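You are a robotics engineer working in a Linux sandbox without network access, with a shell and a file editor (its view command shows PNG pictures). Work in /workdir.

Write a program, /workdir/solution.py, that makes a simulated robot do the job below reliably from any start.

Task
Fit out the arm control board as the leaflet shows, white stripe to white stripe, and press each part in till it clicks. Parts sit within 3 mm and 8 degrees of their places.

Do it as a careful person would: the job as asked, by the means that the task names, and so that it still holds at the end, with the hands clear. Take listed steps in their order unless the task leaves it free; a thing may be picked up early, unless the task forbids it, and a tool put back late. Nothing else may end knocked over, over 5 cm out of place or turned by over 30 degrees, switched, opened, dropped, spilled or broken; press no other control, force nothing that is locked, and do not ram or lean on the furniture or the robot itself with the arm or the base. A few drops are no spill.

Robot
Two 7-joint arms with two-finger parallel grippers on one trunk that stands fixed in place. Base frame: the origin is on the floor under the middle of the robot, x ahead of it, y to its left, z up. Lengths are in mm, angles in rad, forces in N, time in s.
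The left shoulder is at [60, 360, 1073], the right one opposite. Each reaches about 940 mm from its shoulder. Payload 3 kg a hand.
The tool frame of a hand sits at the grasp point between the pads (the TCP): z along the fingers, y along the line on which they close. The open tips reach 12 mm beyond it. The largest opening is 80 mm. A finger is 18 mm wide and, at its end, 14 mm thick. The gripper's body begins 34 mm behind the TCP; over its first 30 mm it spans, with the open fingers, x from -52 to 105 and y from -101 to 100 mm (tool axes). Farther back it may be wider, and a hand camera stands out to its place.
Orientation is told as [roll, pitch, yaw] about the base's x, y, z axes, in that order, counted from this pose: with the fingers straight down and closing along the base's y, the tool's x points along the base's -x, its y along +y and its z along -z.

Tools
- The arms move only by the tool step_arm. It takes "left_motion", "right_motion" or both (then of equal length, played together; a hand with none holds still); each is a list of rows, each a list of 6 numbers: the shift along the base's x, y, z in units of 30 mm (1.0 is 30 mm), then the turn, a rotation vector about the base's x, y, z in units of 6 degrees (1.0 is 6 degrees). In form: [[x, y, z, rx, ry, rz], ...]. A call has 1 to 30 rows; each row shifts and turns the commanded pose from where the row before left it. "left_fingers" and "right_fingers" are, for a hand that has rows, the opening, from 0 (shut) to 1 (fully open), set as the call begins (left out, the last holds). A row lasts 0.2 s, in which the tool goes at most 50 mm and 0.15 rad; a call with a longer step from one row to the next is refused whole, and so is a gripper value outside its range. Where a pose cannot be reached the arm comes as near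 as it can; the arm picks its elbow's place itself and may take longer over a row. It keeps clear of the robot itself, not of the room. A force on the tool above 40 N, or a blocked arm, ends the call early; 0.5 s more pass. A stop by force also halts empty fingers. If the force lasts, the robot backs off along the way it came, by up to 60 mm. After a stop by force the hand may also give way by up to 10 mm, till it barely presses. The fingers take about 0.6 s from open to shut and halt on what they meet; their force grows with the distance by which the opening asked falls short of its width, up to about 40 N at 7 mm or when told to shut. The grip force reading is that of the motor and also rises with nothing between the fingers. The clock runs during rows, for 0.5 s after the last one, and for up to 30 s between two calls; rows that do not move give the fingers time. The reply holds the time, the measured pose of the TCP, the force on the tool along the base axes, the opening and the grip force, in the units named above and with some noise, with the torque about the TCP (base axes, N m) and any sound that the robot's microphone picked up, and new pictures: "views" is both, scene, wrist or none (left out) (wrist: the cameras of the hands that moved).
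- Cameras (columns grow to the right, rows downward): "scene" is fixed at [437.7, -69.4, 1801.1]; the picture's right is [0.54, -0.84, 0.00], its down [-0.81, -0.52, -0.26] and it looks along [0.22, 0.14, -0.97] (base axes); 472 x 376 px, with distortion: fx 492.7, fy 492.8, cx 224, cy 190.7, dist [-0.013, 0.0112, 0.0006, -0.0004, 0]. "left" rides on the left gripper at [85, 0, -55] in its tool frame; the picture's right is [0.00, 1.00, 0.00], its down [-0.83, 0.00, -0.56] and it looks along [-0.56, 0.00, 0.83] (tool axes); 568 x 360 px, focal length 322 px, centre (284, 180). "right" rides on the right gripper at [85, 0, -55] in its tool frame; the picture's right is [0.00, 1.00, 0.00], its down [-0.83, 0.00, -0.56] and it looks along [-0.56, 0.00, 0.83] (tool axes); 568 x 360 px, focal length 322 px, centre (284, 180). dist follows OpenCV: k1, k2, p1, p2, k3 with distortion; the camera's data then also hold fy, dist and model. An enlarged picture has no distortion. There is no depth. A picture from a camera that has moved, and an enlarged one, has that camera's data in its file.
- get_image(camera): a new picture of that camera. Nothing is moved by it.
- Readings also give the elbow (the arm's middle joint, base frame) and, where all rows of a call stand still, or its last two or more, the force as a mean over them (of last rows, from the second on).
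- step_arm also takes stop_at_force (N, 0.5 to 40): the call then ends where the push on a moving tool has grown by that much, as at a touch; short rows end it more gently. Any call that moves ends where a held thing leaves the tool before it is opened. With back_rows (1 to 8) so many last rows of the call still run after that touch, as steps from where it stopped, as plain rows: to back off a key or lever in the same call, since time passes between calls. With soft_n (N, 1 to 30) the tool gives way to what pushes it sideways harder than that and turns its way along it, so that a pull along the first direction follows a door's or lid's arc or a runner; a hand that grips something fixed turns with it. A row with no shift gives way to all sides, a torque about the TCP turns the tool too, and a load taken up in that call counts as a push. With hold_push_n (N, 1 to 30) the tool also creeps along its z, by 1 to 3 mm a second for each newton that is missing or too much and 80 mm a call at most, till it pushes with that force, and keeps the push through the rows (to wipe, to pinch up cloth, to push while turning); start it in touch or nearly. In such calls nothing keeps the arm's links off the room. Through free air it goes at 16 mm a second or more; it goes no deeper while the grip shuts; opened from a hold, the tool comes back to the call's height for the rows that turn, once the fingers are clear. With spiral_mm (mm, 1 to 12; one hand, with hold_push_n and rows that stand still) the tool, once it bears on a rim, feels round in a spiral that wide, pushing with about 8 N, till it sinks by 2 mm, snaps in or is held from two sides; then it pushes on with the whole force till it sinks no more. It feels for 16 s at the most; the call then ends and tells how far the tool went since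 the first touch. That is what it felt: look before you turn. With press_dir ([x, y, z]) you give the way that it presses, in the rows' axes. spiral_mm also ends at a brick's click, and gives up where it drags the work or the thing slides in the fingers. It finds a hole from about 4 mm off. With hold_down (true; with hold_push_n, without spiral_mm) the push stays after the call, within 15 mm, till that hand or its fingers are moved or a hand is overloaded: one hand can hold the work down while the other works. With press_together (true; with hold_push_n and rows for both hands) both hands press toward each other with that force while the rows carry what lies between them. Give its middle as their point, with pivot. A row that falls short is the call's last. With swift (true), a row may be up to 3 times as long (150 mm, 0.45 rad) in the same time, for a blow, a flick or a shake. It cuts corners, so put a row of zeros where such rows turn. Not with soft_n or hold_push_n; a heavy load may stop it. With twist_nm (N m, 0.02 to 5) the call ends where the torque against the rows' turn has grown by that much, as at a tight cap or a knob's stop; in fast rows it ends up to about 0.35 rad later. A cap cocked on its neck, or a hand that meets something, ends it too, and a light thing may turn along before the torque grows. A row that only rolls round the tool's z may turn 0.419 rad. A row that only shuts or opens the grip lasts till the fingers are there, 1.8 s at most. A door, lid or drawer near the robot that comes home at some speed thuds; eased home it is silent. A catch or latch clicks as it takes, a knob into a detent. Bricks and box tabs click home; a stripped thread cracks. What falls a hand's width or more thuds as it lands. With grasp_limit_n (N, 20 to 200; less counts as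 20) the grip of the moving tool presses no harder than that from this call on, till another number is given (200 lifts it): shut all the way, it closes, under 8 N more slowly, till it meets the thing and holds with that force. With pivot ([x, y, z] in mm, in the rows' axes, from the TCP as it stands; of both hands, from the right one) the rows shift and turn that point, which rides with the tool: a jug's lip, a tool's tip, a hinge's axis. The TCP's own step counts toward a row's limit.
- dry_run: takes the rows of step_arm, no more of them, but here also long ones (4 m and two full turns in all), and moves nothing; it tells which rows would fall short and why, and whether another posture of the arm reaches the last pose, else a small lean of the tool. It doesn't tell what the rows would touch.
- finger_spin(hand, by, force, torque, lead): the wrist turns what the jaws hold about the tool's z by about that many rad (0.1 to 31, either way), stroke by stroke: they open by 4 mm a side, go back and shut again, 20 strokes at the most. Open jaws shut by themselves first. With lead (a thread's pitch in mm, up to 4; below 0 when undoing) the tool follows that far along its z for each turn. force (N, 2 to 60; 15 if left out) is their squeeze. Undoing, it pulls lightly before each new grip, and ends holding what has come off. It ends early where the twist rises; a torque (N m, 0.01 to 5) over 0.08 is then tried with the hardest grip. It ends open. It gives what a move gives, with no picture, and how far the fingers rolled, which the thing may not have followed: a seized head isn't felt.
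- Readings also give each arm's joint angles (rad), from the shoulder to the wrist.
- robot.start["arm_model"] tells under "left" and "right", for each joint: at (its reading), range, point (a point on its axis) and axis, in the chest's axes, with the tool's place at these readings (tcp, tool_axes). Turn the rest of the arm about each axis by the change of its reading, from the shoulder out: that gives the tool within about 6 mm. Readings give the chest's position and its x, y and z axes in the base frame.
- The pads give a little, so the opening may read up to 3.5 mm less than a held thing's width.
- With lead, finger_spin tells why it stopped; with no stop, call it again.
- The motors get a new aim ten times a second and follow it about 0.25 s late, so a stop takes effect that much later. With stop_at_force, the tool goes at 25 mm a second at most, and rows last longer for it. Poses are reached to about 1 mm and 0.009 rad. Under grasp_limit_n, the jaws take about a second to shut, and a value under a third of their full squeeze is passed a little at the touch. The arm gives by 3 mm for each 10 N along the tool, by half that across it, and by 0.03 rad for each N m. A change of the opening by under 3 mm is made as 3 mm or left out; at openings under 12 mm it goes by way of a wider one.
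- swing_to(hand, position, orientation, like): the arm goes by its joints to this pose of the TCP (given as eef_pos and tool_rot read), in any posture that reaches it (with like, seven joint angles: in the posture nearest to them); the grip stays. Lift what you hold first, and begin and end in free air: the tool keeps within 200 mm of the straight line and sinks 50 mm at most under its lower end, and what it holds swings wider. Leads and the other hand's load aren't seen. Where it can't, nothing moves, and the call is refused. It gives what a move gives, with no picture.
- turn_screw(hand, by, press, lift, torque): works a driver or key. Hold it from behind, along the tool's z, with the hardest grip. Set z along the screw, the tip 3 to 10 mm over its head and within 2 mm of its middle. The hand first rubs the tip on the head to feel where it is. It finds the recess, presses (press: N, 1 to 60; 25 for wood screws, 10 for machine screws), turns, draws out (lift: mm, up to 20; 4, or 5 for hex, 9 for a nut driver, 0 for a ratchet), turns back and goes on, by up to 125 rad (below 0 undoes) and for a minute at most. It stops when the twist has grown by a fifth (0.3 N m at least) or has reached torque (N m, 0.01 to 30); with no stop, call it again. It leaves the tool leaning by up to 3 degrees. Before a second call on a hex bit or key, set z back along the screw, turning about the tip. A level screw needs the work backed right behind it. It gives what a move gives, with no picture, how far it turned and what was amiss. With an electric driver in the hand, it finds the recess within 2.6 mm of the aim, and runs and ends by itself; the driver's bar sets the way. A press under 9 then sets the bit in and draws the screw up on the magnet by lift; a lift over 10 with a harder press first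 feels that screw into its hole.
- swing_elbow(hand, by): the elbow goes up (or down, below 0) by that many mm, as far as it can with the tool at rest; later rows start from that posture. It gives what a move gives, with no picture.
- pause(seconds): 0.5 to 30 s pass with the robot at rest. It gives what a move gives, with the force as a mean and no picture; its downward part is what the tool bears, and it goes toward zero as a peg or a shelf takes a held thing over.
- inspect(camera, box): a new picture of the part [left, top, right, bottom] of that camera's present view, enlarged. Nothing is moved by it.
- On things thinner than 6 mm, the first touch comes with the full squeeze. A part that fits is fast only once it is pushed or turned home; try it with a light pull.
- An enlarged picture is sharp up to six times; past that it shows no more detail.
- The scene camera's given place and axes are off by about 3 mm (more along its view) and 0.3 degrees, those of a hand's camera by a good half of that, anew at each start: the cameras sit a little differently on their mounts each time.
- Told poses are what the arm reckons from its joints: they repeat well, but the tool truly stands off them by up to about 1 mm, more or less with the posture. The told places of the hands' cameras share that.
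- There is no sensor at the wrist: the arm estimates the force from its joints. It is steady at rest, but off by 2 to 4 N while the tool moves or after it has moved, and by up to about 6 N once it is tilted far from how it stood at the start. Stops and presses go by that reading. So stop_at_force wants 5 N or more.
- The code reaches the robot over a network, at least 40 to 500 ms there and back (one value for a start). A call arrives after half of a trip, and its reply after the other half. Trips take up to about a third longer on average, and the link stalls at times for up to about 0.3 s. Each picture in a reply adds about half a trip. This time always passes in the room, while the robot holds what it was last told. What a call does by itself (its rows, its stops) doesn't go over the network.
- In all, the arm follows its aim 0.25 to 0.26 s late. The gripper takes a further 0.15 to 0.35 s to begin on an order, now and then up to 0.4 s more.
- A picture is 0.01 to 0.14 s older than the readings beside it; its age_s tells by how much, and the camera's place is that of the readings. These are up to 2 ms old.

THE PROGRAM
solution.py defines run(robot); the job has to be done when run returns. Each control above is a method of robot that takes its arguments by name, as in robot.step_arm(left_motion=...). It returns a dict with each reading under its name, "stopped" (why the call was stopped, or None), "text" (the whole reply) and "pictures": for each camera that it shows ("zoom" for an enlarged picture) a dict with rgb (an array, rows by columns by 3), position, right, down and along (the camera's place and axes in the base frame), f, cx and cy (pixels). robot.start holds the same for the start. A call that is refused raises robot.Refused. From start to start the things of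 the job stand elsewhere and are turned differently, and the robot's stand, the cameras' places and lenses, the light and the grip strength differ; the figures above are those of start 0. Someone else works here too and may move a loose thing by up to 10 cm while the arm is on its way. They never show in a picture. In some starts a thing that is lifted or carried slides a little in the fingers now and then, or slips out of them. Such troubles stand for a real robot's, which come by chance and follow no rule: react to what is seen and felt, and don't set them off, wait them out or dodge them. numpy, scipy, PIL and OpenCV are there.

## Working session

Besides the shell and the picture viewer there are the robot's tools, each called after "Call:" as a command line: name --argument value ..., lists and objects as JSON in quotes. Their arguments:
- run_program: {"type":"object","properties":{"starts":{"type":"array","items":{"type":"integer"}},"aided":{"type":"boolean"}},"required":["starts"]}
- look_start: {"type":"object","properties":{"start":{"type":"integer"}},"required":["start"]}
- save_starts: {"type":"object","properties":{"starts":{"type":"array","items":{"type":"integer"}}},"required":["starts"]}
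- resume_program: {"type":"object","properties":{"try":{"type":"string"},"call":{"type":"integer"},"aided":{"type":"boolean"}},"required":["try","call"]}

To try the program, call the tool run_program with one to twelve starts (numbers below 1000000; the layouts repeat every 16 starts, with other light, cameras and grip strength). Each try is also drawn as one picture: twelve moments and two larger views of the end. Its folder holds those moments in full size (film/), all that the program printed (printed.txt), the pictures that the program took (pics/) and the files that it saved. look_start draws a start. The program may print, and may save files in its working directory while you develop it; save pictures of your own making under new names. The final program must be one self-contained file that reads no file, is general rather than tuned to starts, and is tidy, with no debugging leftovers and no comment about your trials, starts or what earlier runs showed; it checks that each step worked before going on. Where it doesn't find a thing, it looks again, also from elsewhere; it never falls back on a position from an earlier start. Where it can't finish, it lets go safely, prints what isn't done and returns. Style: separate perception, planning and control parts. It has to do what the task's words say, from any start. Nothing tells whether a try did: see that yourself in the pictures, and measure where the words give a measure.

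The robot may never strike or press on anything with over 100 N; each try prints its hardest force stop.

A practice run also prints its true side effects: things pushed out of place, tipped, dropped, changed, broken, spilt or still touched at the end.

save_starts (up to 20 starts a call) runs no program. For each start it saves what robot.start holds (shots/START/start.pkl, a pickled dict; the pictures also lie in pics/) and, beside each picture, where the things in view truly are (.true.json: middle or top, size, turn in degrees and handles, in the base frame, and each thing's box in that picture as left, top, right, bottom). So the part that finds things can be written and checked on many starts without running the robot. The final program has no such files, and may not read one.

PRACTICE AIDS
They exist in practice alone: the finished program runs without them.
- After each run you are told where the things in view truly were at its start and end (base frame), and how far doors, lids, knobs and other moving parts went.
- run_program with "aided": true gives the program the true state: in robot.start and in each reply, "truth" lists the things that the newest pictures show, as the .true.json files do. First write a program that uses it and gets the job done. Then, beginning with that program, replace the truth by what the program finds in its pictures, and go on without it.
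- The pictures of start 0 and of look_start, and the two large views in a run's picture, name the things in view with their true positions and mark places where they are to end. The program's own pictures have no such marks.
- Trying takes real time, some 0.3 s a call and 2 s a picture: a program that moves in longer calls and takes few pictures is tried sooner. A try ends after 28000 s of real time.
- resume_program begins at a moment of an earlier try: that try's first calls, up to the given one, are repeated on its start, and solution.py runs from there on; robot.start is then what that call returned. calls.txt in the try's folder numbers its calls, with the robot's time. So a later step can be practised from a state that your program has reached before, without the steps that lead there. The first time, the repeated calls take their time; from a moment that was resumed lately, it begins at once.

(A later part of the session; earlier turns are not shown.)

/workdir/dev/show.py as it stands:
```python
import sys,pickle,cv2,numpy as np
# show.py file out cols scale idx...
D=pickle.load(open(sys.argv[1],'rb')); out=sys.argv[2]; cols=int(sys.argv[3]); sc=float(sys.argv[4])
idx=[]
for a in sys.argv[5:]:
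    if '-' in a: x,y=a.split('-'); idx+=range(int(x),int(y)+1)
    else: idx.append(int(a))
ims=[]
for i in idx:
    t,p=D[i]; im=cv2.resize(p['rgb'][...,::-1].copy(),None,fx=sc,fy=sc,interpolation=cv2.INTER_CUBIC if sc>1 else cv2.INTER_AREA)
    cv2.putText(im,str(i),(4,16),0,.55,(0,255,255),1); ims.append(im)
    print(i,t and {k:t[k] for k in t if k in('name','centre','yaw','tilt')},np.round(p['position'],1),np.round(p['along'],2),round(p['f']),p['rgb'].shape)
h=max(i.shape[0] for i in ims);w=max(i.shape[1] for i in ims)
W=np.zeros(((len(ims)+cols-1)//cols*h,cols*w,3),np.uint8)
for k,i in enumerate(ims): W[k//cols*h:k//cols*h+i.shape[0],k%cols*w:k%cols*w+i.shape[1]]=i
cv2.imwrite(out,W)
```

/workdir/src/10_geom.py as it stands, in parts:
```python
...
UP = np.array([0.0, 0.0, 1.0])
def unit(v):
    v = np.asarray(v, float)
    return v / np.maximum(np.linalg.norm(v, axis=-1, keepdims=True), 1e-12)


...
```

View /workdir/tmp/a.png

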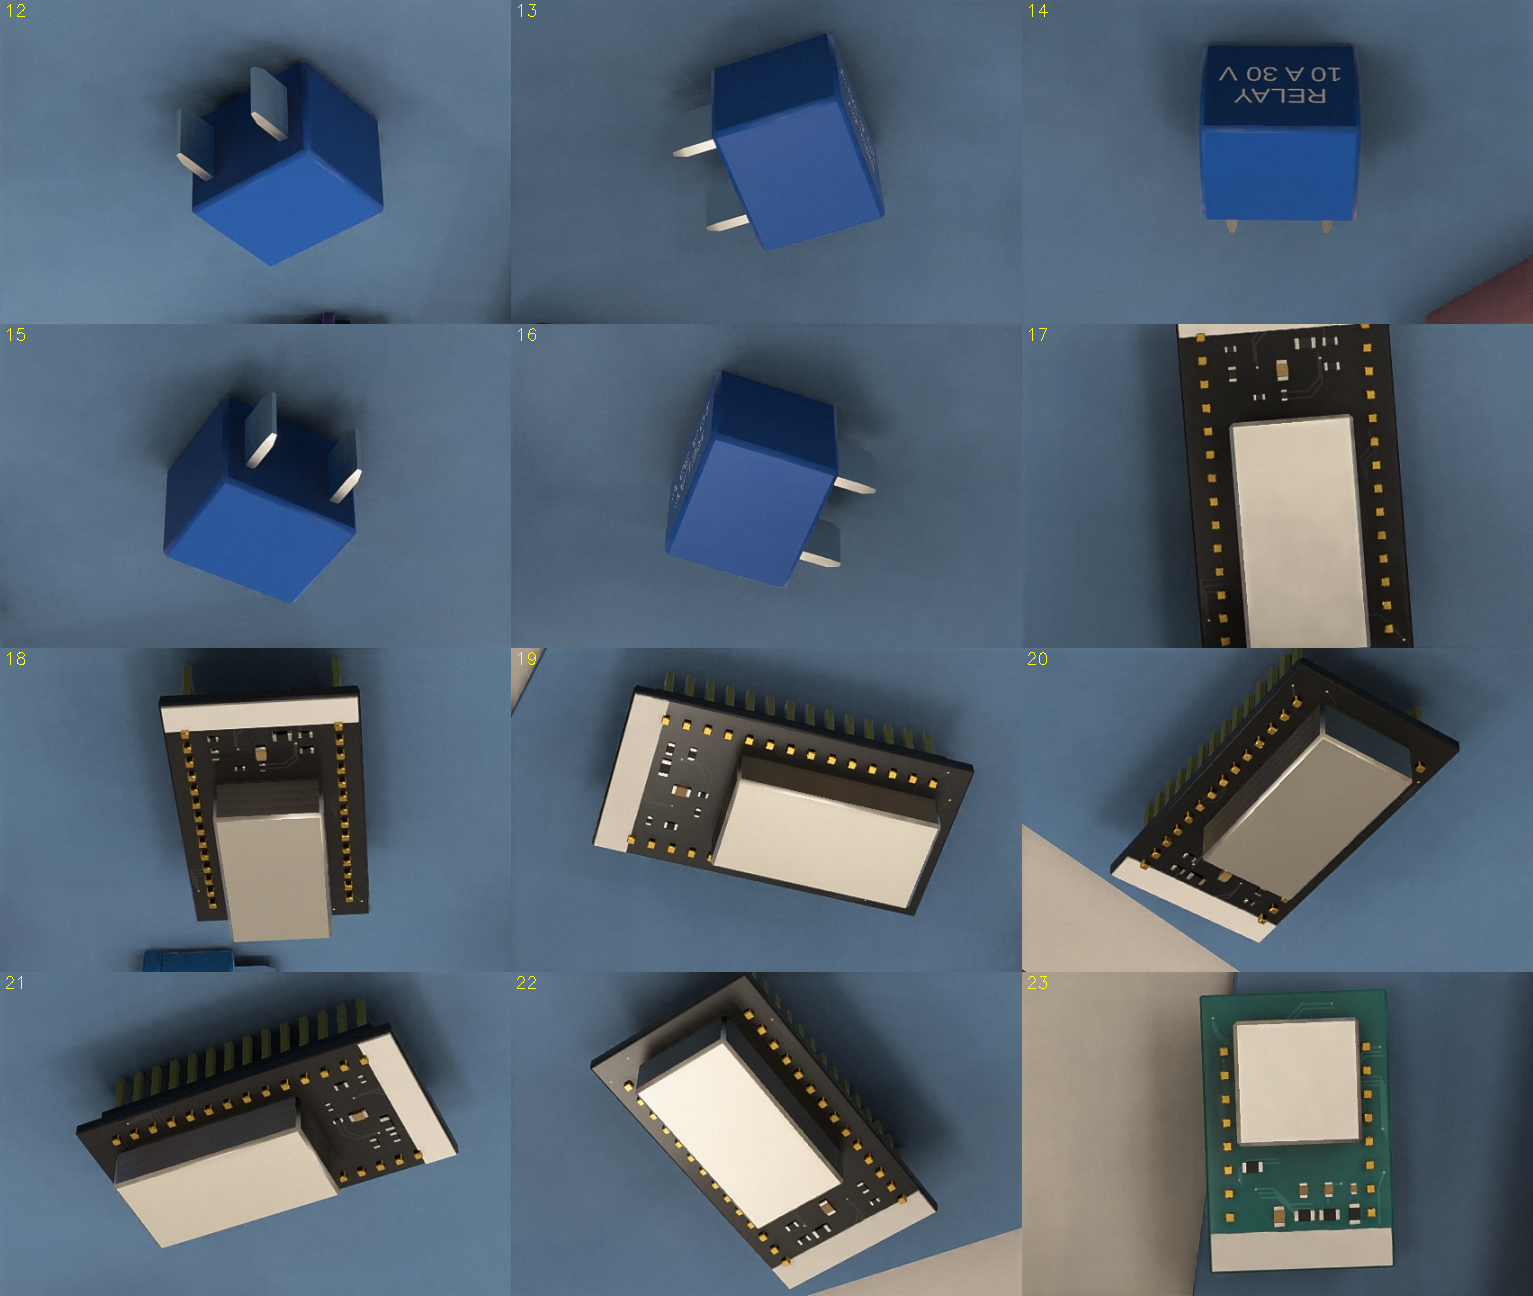

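View /workdir/tmp/b.png

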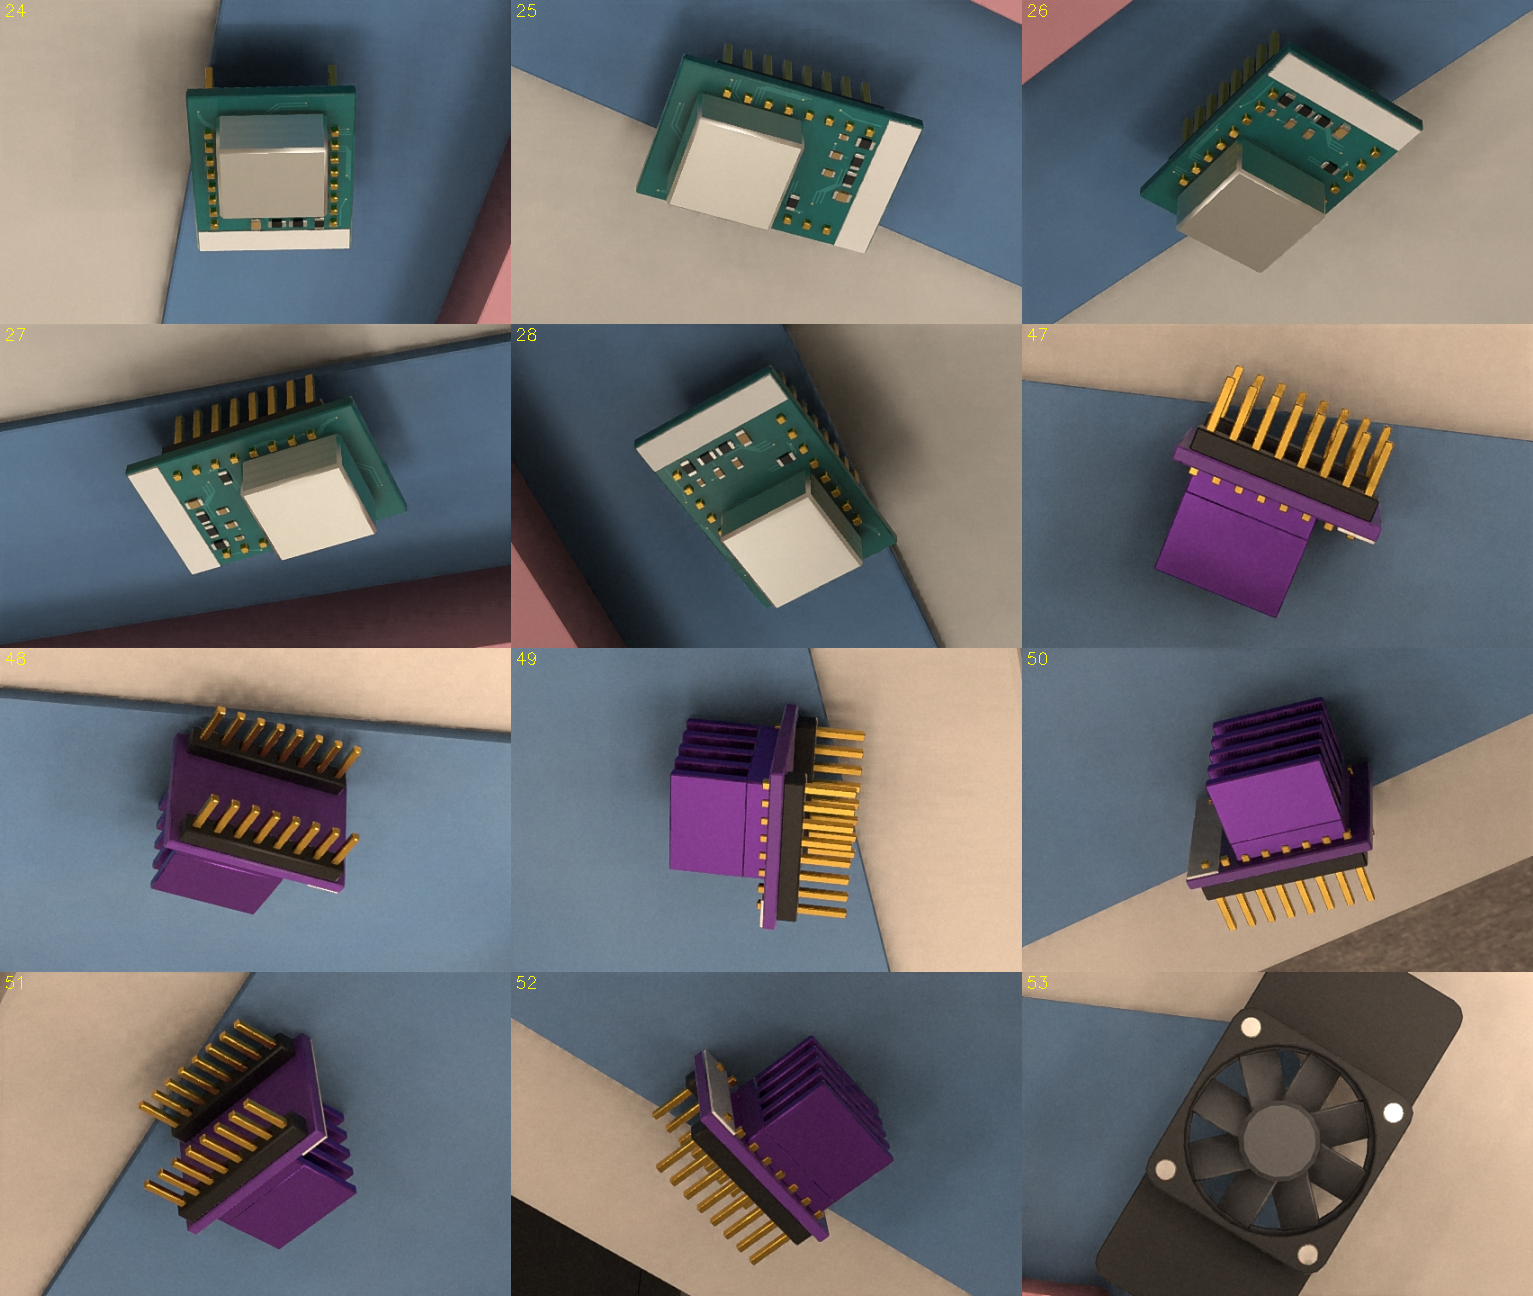

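```bash
cd /workdir && python3 - <<'EOF'
import pickle
A=pickle.load(open('data/m0.pkl','rb'));B=pickle.load(open('data/m4.pkl','rb'));C=pickle.load(open('data/m14.pkl','rb'))
pickle.dump(A+B+C,open('data/m.pkl','wb')); print(len(A),len(B),len(C))
EOF
python3 dev/show.py data/m.pkl tmp/a.png 3 0.8 54-56 60-62 74-78 65-67 79; python3 dev/show.py data/m.pkl tmp/b.png 3 0.9 29-40
```

```text
59 15 11
54 {'name': 'cooling fan', 'centre': [490.0, 330.0, 762.0], 'yaw': 156.0, 'tilt': 1} [329.4 308.2 902.7] [ 0.75  0.1  -0.65] 966 (360, 568, 3)
55 {'name': 'cooling fan', 'centre': [490.0, 330.0, 762.0], 'yaw': 156.0, 'tilt': 1} [464.6 210.3 939.1] [ 0.12  0.55 -0.83] 966 (360, 568, 3)
56 {'name': 'cooling fan', 'centre': [490.0, 330.0, 762.0], 'yaw': 156.0, 'tilt': 1} [618.9 246.1 914.9] [-0.59  0.38 -0.71] 962 (360, 568, 3)
60 {'name': 'cooling fan', 'centre': [446.0, 88.0, 762.0], 'yaw': 167.0, 'tilt': 1} [245.7  63.3 859.4] [ 0.89  0.11 -0.43] 709 (360, 568, 3)
61 {'name': 'cooling fan', 'centre': [446.0, 88.0, 762.0], 'yaw': 167.0, 'tilt': 1} [389.6 200.9 947.1] [ 0.26 -0.5  -0.83] 707 (360, 568, 3)
62 {'name': 'cooling fan', 'centre': [446.0, 88.0, 762.0], 'yaw': 167.0, 'tilt': 1} [556.2 201.5 922.7] [-0.48 -0.51 -0.71] 709 (360, 568, 3)
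74 {'name': 'cooling fan', 'centre': [479.0, -206.0, 762.0], 'yaw': -123.0, 'tilt': 180} [ 470.9 -207.4  951.5] [ 0.04  0.01 -1.  ] 709 (360, 568, 3)
75 {'name': 'cooling fan', 'centre': [479.0, -206.0, 762.0], 'yaw': -123.0, 'tilt': 180} [420.8 -93.7 947. ] [ 0.26 -0.5  -0.83] 709 (360, 568, 3)
76 {'name': 'cooling fan', 'centre': [479.0, -206.0, 762.0], 'yaw': -123.0, 'tilt': 180} [586.  -92.8 923.7] [-0.47 -0.51 -0.72] 707 (360, 568, 3)
77 {'name': 'cooling fan', 'centre': [479.0, -206.0, 762.0], 'yaw': -123.0, 'tilt': 180} [ 435.8 -397.2  877.4] [ 0.19  0.83 -0.52] 706 (360, 568, 3)
78 {'name': 'cooling fan', 'centre': [479.0, -206.0, 762.0], 'yaw': -123.0, 'tilt': 180} [ 647.5 -281.   894.3] [-0.75  0.32 -0.58] 706 (360, 568, 3)
65 {'name': 'arming plug', 'centre': [753.0, -124.0, 747.0], 'yaw': -20.0, 'tilt': 90} [ 555.3 -151.3  846.7] [ 0.89  0.11 -0.43] 1931 (360, 568, 3)
66 {'name': 'arming plug', 'centre': [753.0, -124.0, 747.0], 'yaw': -20.0, 'tilt': 90} [698.5 -12.9 933.8] [ 0.26 -0.5  -0.82] 1925 (360, 568, 3)
67 {'name': 'arming plug', 'centre': [753.0, -124.0, 747.0], 'yaw': -20.0, 'tilt': 90} [ 712.4 -314.   862.3] [ 0.19  0.84 -0.51] 1925 (360, 568, 3)
79 {'name': 'arming plug', 'centre': [552.0, -245.0, 751.0], 'yaw': -14.0, 'tilt': 121} [ 543.4 -249.9  940.5] [ 0.04  0.   -1.  ] 1925 (360, 568, 3)
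29 {'name': 'board', 'centre': [696, 37, 760]} [564.7  36.2 950.7] [ 0.56  0.   -0.83] 482 (360, 568, 3)
30 {'name': 'board', 'centre': [696, 37, 760]} [ 638.8 -114.5  926.1] [ 0.24  0.66 -0.71] 482 (360, 568, 3)
31 {'name': 'board', 'centre': [696, 37, 760]} [743.7   8.3 983. ] [-0.22  0.13 -0.97] 483 (360, 568, 3)
32 {'name': 'board', 'centre': [650, -20, 760]} [517.8 -20.9 950.9] [ 0.57  0.   -0.82] 1288 (360, 568, 3)
33 {'name': 'board', 'centre': [650, -20, 760]} [ 592.2 -170.8  925.5] [ 0.24  0.66 -0.72] 1288 (360, 568, 3)
34 {'name': 'board', 'centre': [650, -20, 760]} [696.6 -48.2 983.7] [-0.22  0.13 -0.97] 1288 (360, 568, 3)
35 {'name': 'board', 'centre': [730, -20, 760]} [597.3 -19.3 951.3] [ 0.56  0.   -0.83] 1288 (360, 568, 3)
36 {'name': 'board', 'centre': [730, -20, 760]} [ 671.2 -170.7  925.2] [ 0.24  0.66 -0.71] 1288 (360, 568, 3)
37 {'name': 'board', 'centre': [730, -20, 760]} [776.7 -47.1 983.3] [-0.22  0.12 -0.97] 1288 (360, 568, 3)
38 {'name': 'board', 'centre': [700, 10, 760]} [568.5  11.5 950.5] [ 0.56 -0.   -0.83] 1288 (360, 568, 3)
39 {'name': 'board', 'centre': [700, 10, 760]} [ 641.9 -140.1  923.8] [ 0.24  0.66 -0.71] 1288 (360, 568, 3)
40 {'name': 'board', 'centre': [700, 10, 760]} [747.4 -17.5 982.2] [-0.22  0.13 -0.97] 1288 (360, 568, 3)
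```

View /workdir/tmp/a.png

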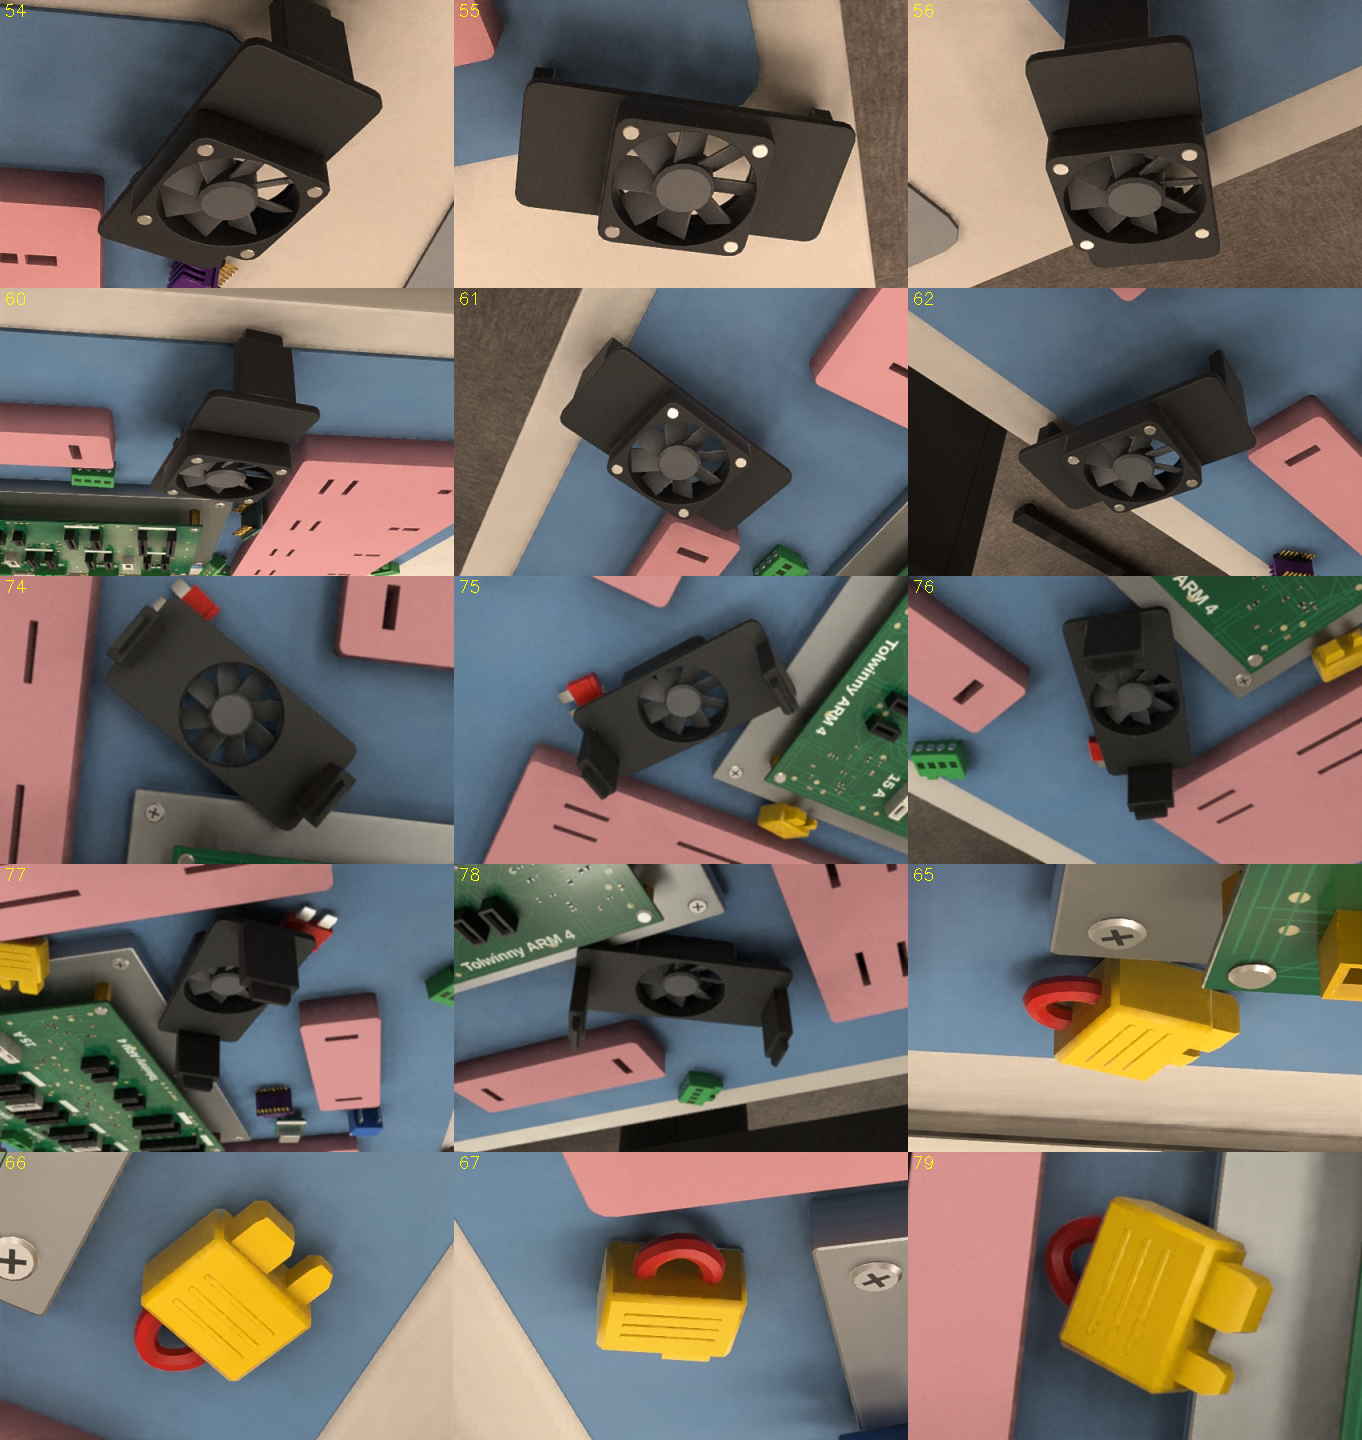

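View /workdir/tmp/b.png

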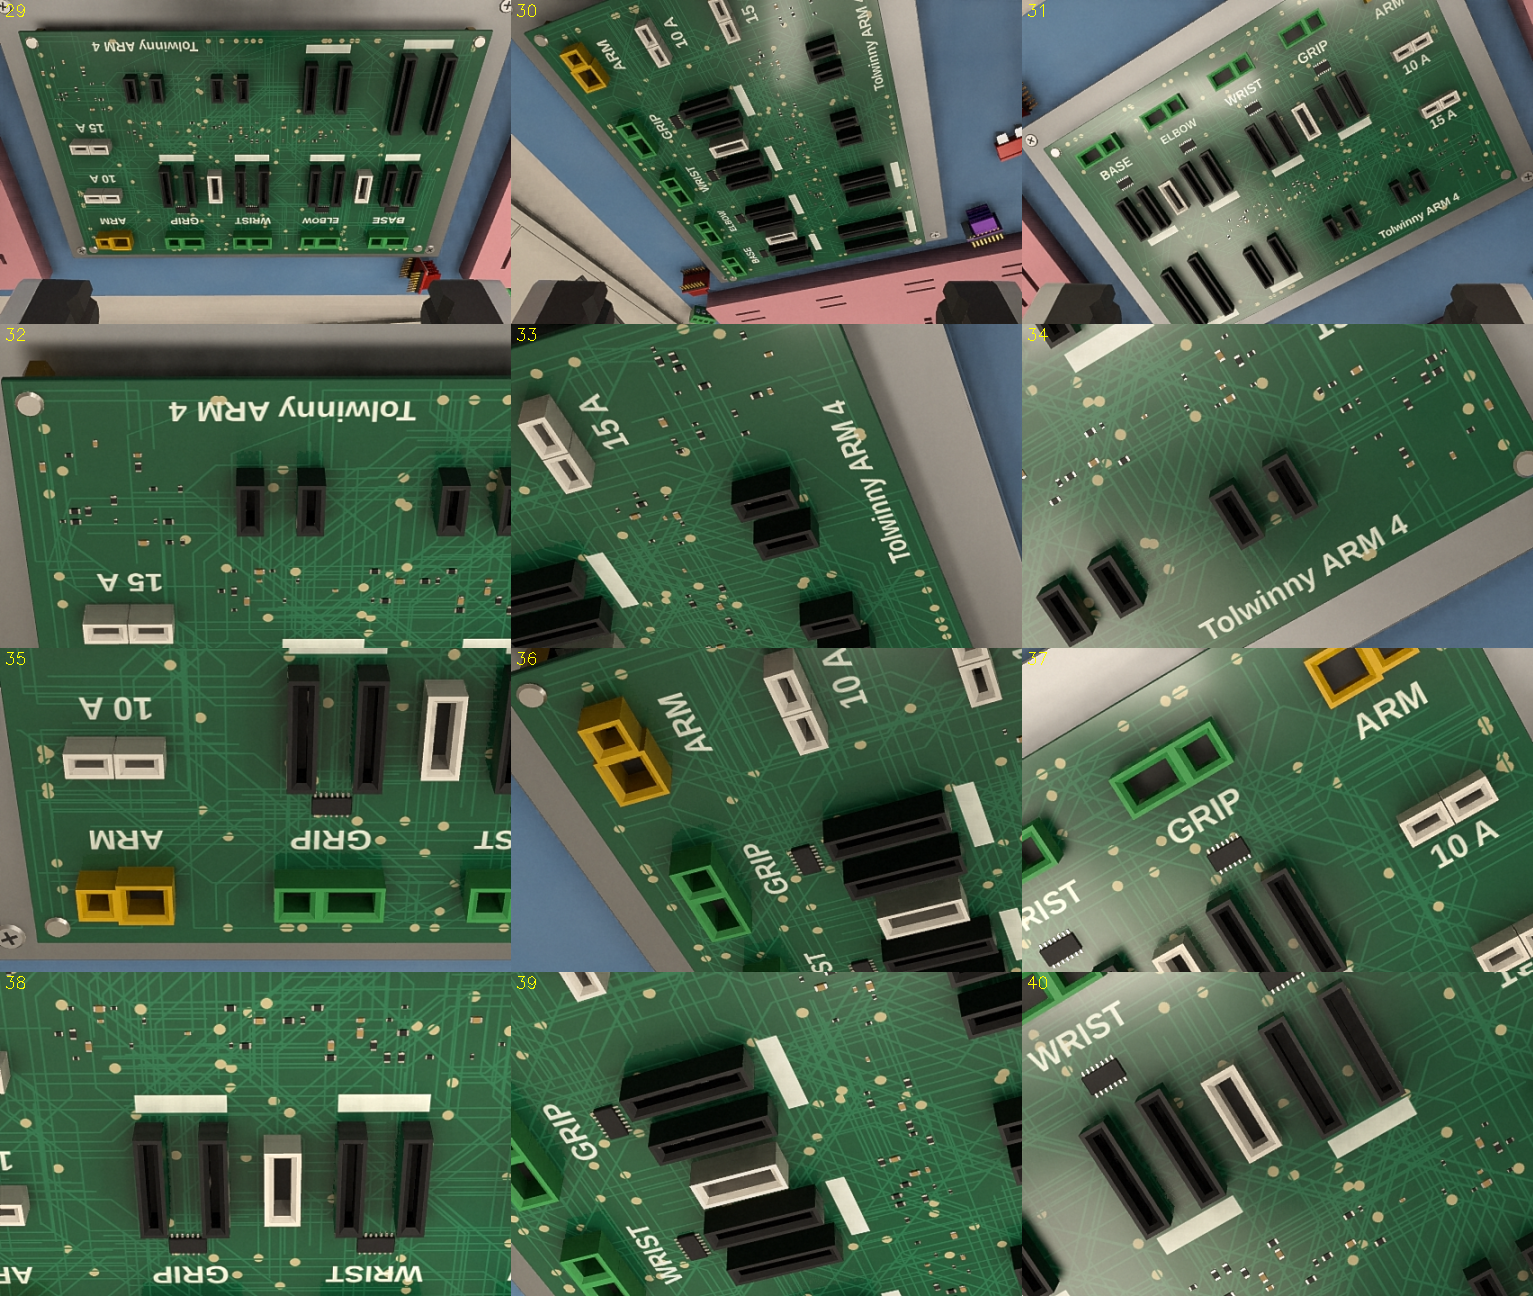

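```bash
cd /workdir && cat > src/20_solid.py <<'EOF'


# ======================================================================================
# Models
# ======================================================================================

(MAT, FOAM, TABLE, STEEL, LACQUER, BLACK, WHITE, SILVER, GOLD, GREEN, TEAL, PURPLE, RED, YELLOW, CYAN, NAVY,
 OTHER) = range(17)


def block(x, y, z, bevel=0.0, corner=0.0, taper=(0.0, 0.0, 0.0)):
    """Corners of a box with the spans x, y, z; a single number is a width about zero.

    All edges may be bevelled, the upright ones cut off, or the lower end drawn in by (dx, dy) over a height.
    """
    spans = np.array([(-s / 2, s / 2) if np.isscalar(s) else s for s in (x, y, z)], float)
    signs = np.array(list(itertools.product((-1, 1), repeat=3)))
    corners = spans.mean(1) + signs * (spans[:, 1] - spans[:, 0]) / 2
    if bevel:
        return np.vstack([corners - signs * bevel * (1 - keep) for keep in np.eye(3)])
    if corner:
        return np.vstack([corners - signs * corner * cut for cut in np.eye(3)[:2]])
    if taper[2]:
        low = signs[:, 2] < 0
        return np.vstack([corners + low[:, None] * UP * taper[2], (corners - signs * (*taper[:2], 0))[low]])
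    return corners


def around(middle, width):
    return middle - width / 2, middle + width / 2


def disc(x, y, radius, z, sides=12):
    angles = np.arange(sides) * 2 * np.pi / sides
    return np.array([(x + radius * np.cos(a), y + radius * np.sin(a), h) for a in angles for h in z])


class Shape:
    """A rigid thing made of convex solids, each given as (colour, corner points)."""

    def __init__(self, solids, spacing=0.8):
        self.colours = np.array([colour for colour, _ in solids] + [OTHER])
        self.corners = np.vstack([points for _, points in solids])
        low, high = self.corners.min(0), self.corners.max(0)
        self.middle = (low + high) / 2
        self.radius = np.linalg.norm(self.corners - self.middle, axis=1).max()
        self.centres = np.array([(points.min(0) + points.max(0)) / 2 for _, points in solids])
        self.radii = np.array([np.linalg.norm(np.ptp(points, axis=0)) / 2 for _, points in solids])
        self.planes, ends, sides, first = [], [], [], 0
        for _, points in solids:
            hull = ConvexHull(points)
            self.planes.append(np.unique(hull.equations.round(6), axis=0))
            for i, neighbours in enumerate(hull.neighbors):
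                for k, j in enumerate(neighbours):
                    if i < j and hull.equations[i, :3] @ hull.equations[j, :3] < 0.999:
                        ends.append(first + np.delete(hull.simplices[i], k))
                        sides.append(hull.equations[[i, j], :3])
            first += len(points)
        ends = np.array(ends)
        lengths = np.linalg.norm(self.corners[ends[:, 1]] - self.corners[ends[:, 0]], axis=1)
        counts = np.round(lengths / spacing - 0.3).astype(int).clip(0)
        edge = np.repeat(np.arange(len(ends)), counts)
        order = np.random.default_rng(0).permutation(len(edge))
        self.shares = np.concatenate([(np.arange(n) + 0.5) / n for n in counts if n])[order, None]
        self.ends = ends[edge[order]]
        start, end = self.corners[self.ends[:, 0]], self.corners[self.ends[:, 1]]
        self.edge_points = start + self.shares * (end - start)
        self.edge_ways = unit(end - start)
        self.edge_sides = np.array(sides)[edge[order]]

    def cast(self, origins, rays):
        """For unit rays: distance to the first hit, with the colour and the normal there."""
        origins = np.broadcast_to(origins, rays.shape)
        along = self.centres @ rays.T - (origins * rays).sum(1)
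        away = (self.centres ** 2).sum(1)[:, None] - 2 * self.centres @ origins.T + (origins ** 2).sum(1)
        close = away - along ** 2 < self.radii[:, None] ** 2
        depth, solid, normal = np.full(len(rays), np.inf), np.full(len(rays), -1), np.zeros(rays.shape)
        for index in np.flatnonzero(close.any(1)):
            which, planes = np.flatnonzero(close[index]), self.planes[index]
            slope = planes[:, :3] @ rays[which].T + 1e-12
            meet = -(planes[:, :3] @ origins[which].T + planes[:, 3:]) / slope
            entries = np.where(slope < 0, meet, -np.inf)
            entry = entries.max(0)
            hit = (entry < np.where(slope > 0, meet, np.inf).min(0)) & (entry < depth[which]) & (entry > 0)
            which = which[hit]
            depth[which], solid[which], normal[which] = entry[hit], index, planes[entries[:, hit].argmax(0), :3]
        return depth, self.colours[solid], normal
EOF
python3 - <<'EOF'
import pickle,numpy as np
D=pickle.load(open('/workdir/data/m.pkl','rb'))
def px(i,x,y):
    r=D[i][1]['rgb'][int(y)-2:int(y)+3,int(x)-2:int(x)+3].reshape(-1,3).mean(0); l=np.log(r+8)
    return r.round(), round(l[0]-l[1],2), round(l[2]-l[1],2)
for n,i,x,y in [('mat',0,60,150),('green',0,300,190),('green side',2,320,80),('green sq',0,234,130),('cyan',6,280,180),('cyan side',7,270,120),('mat',6,60,150),('navy',12,310,240),('navy side',12,370,160),('navy glare',13,320,200),('teal',23,330,230),('silver',23,300,120),('white',23,300,305),('table',23,60,150),('purple',47,240,260),('gold',47,225,80),('mat',47,60,250),('black',53,400,60),('yellow',66,250,200),('red',66,200,270),('mat',66,500,60),('foam',67,300,20),('steel',67,500,250),('pcb',32,200,60)]:
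    print(n,px(i,x,y))
EOF
```

```text
mat (array([ 87., 111., 132.]), np.float64(-0.22), np.float64(0.17))
green (array([ 74., 144.,  75.]), np.float64(-0.62), np.float64(-0.6))
green side (array([29., 74., 41.]), np.float64(-0.79), np.float64(-0.5))
green sq (array([55., 63., 48.]), np.float64(-0.12), np.float64(-0.24))
cyan (array([ 37.,  97., 136.]), np.float64(-0.84), np.float64(0.32))
cyan side (array([16., 48., 77.]), np.float64(-0.83), np.float64(0.42))
mat (array([ 76.,  96., 115.]), np.float64(-0.22), np.float64(0.17))
navy (array([ 46.,  94., 166.]), np.float64(-0.64), np.float64(0.54))
navy side (array([23., 50., 93.]), np.float64(-0.63), np.float64(0.56))
navy glare (array([ 56.,  86., 142.]), np.float64(-0.39), np.float64(0.46))
teal (array([44., 79., 72.]), np.float64(-0.52), np.float64(-0.09))
silver (array([214., 202., 181.]), np.float64(0.06), np.float64(-0.11))
white (array([185., 171., 154.]), np.float64(0.07), np.float64(-0.1))
table (array([164., 151., 134.]), np.float64(0.08), np.float64(-0.11))
purple (array([104.,  47., 112.]), np.float64(0.71), np.float64(0.79))
gold (array([252., 185.,  70.]), np.float64(0.3), np.float64(-0.91))
mat (array([73., 86., 97.]), np.float64(-0.14), np.float64(0.11))
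black (array([75., 65., 58.]), np.float64(0.13), np.float64(-0.11))
yellow (array([250., 193.,  30.]), np.float64(0.25), np.float64(-1.67))
red (array([176.,  64.,  65.]), np.float64(0.94), np.float64(0.02))
mat (array([111., 137., 157.]), np.float64(-0.2), np.float64(0.13))
foam (array([221., 146., 140.]), np.float64(0.4), np.float64(-0.04))
steel (array([144., 134., 123.]), np.float64(0.07), np.float64(-0.08))
pcb (array([22., 46., 31.]), np.float64(-0.59), np.float64(-0.34))
```

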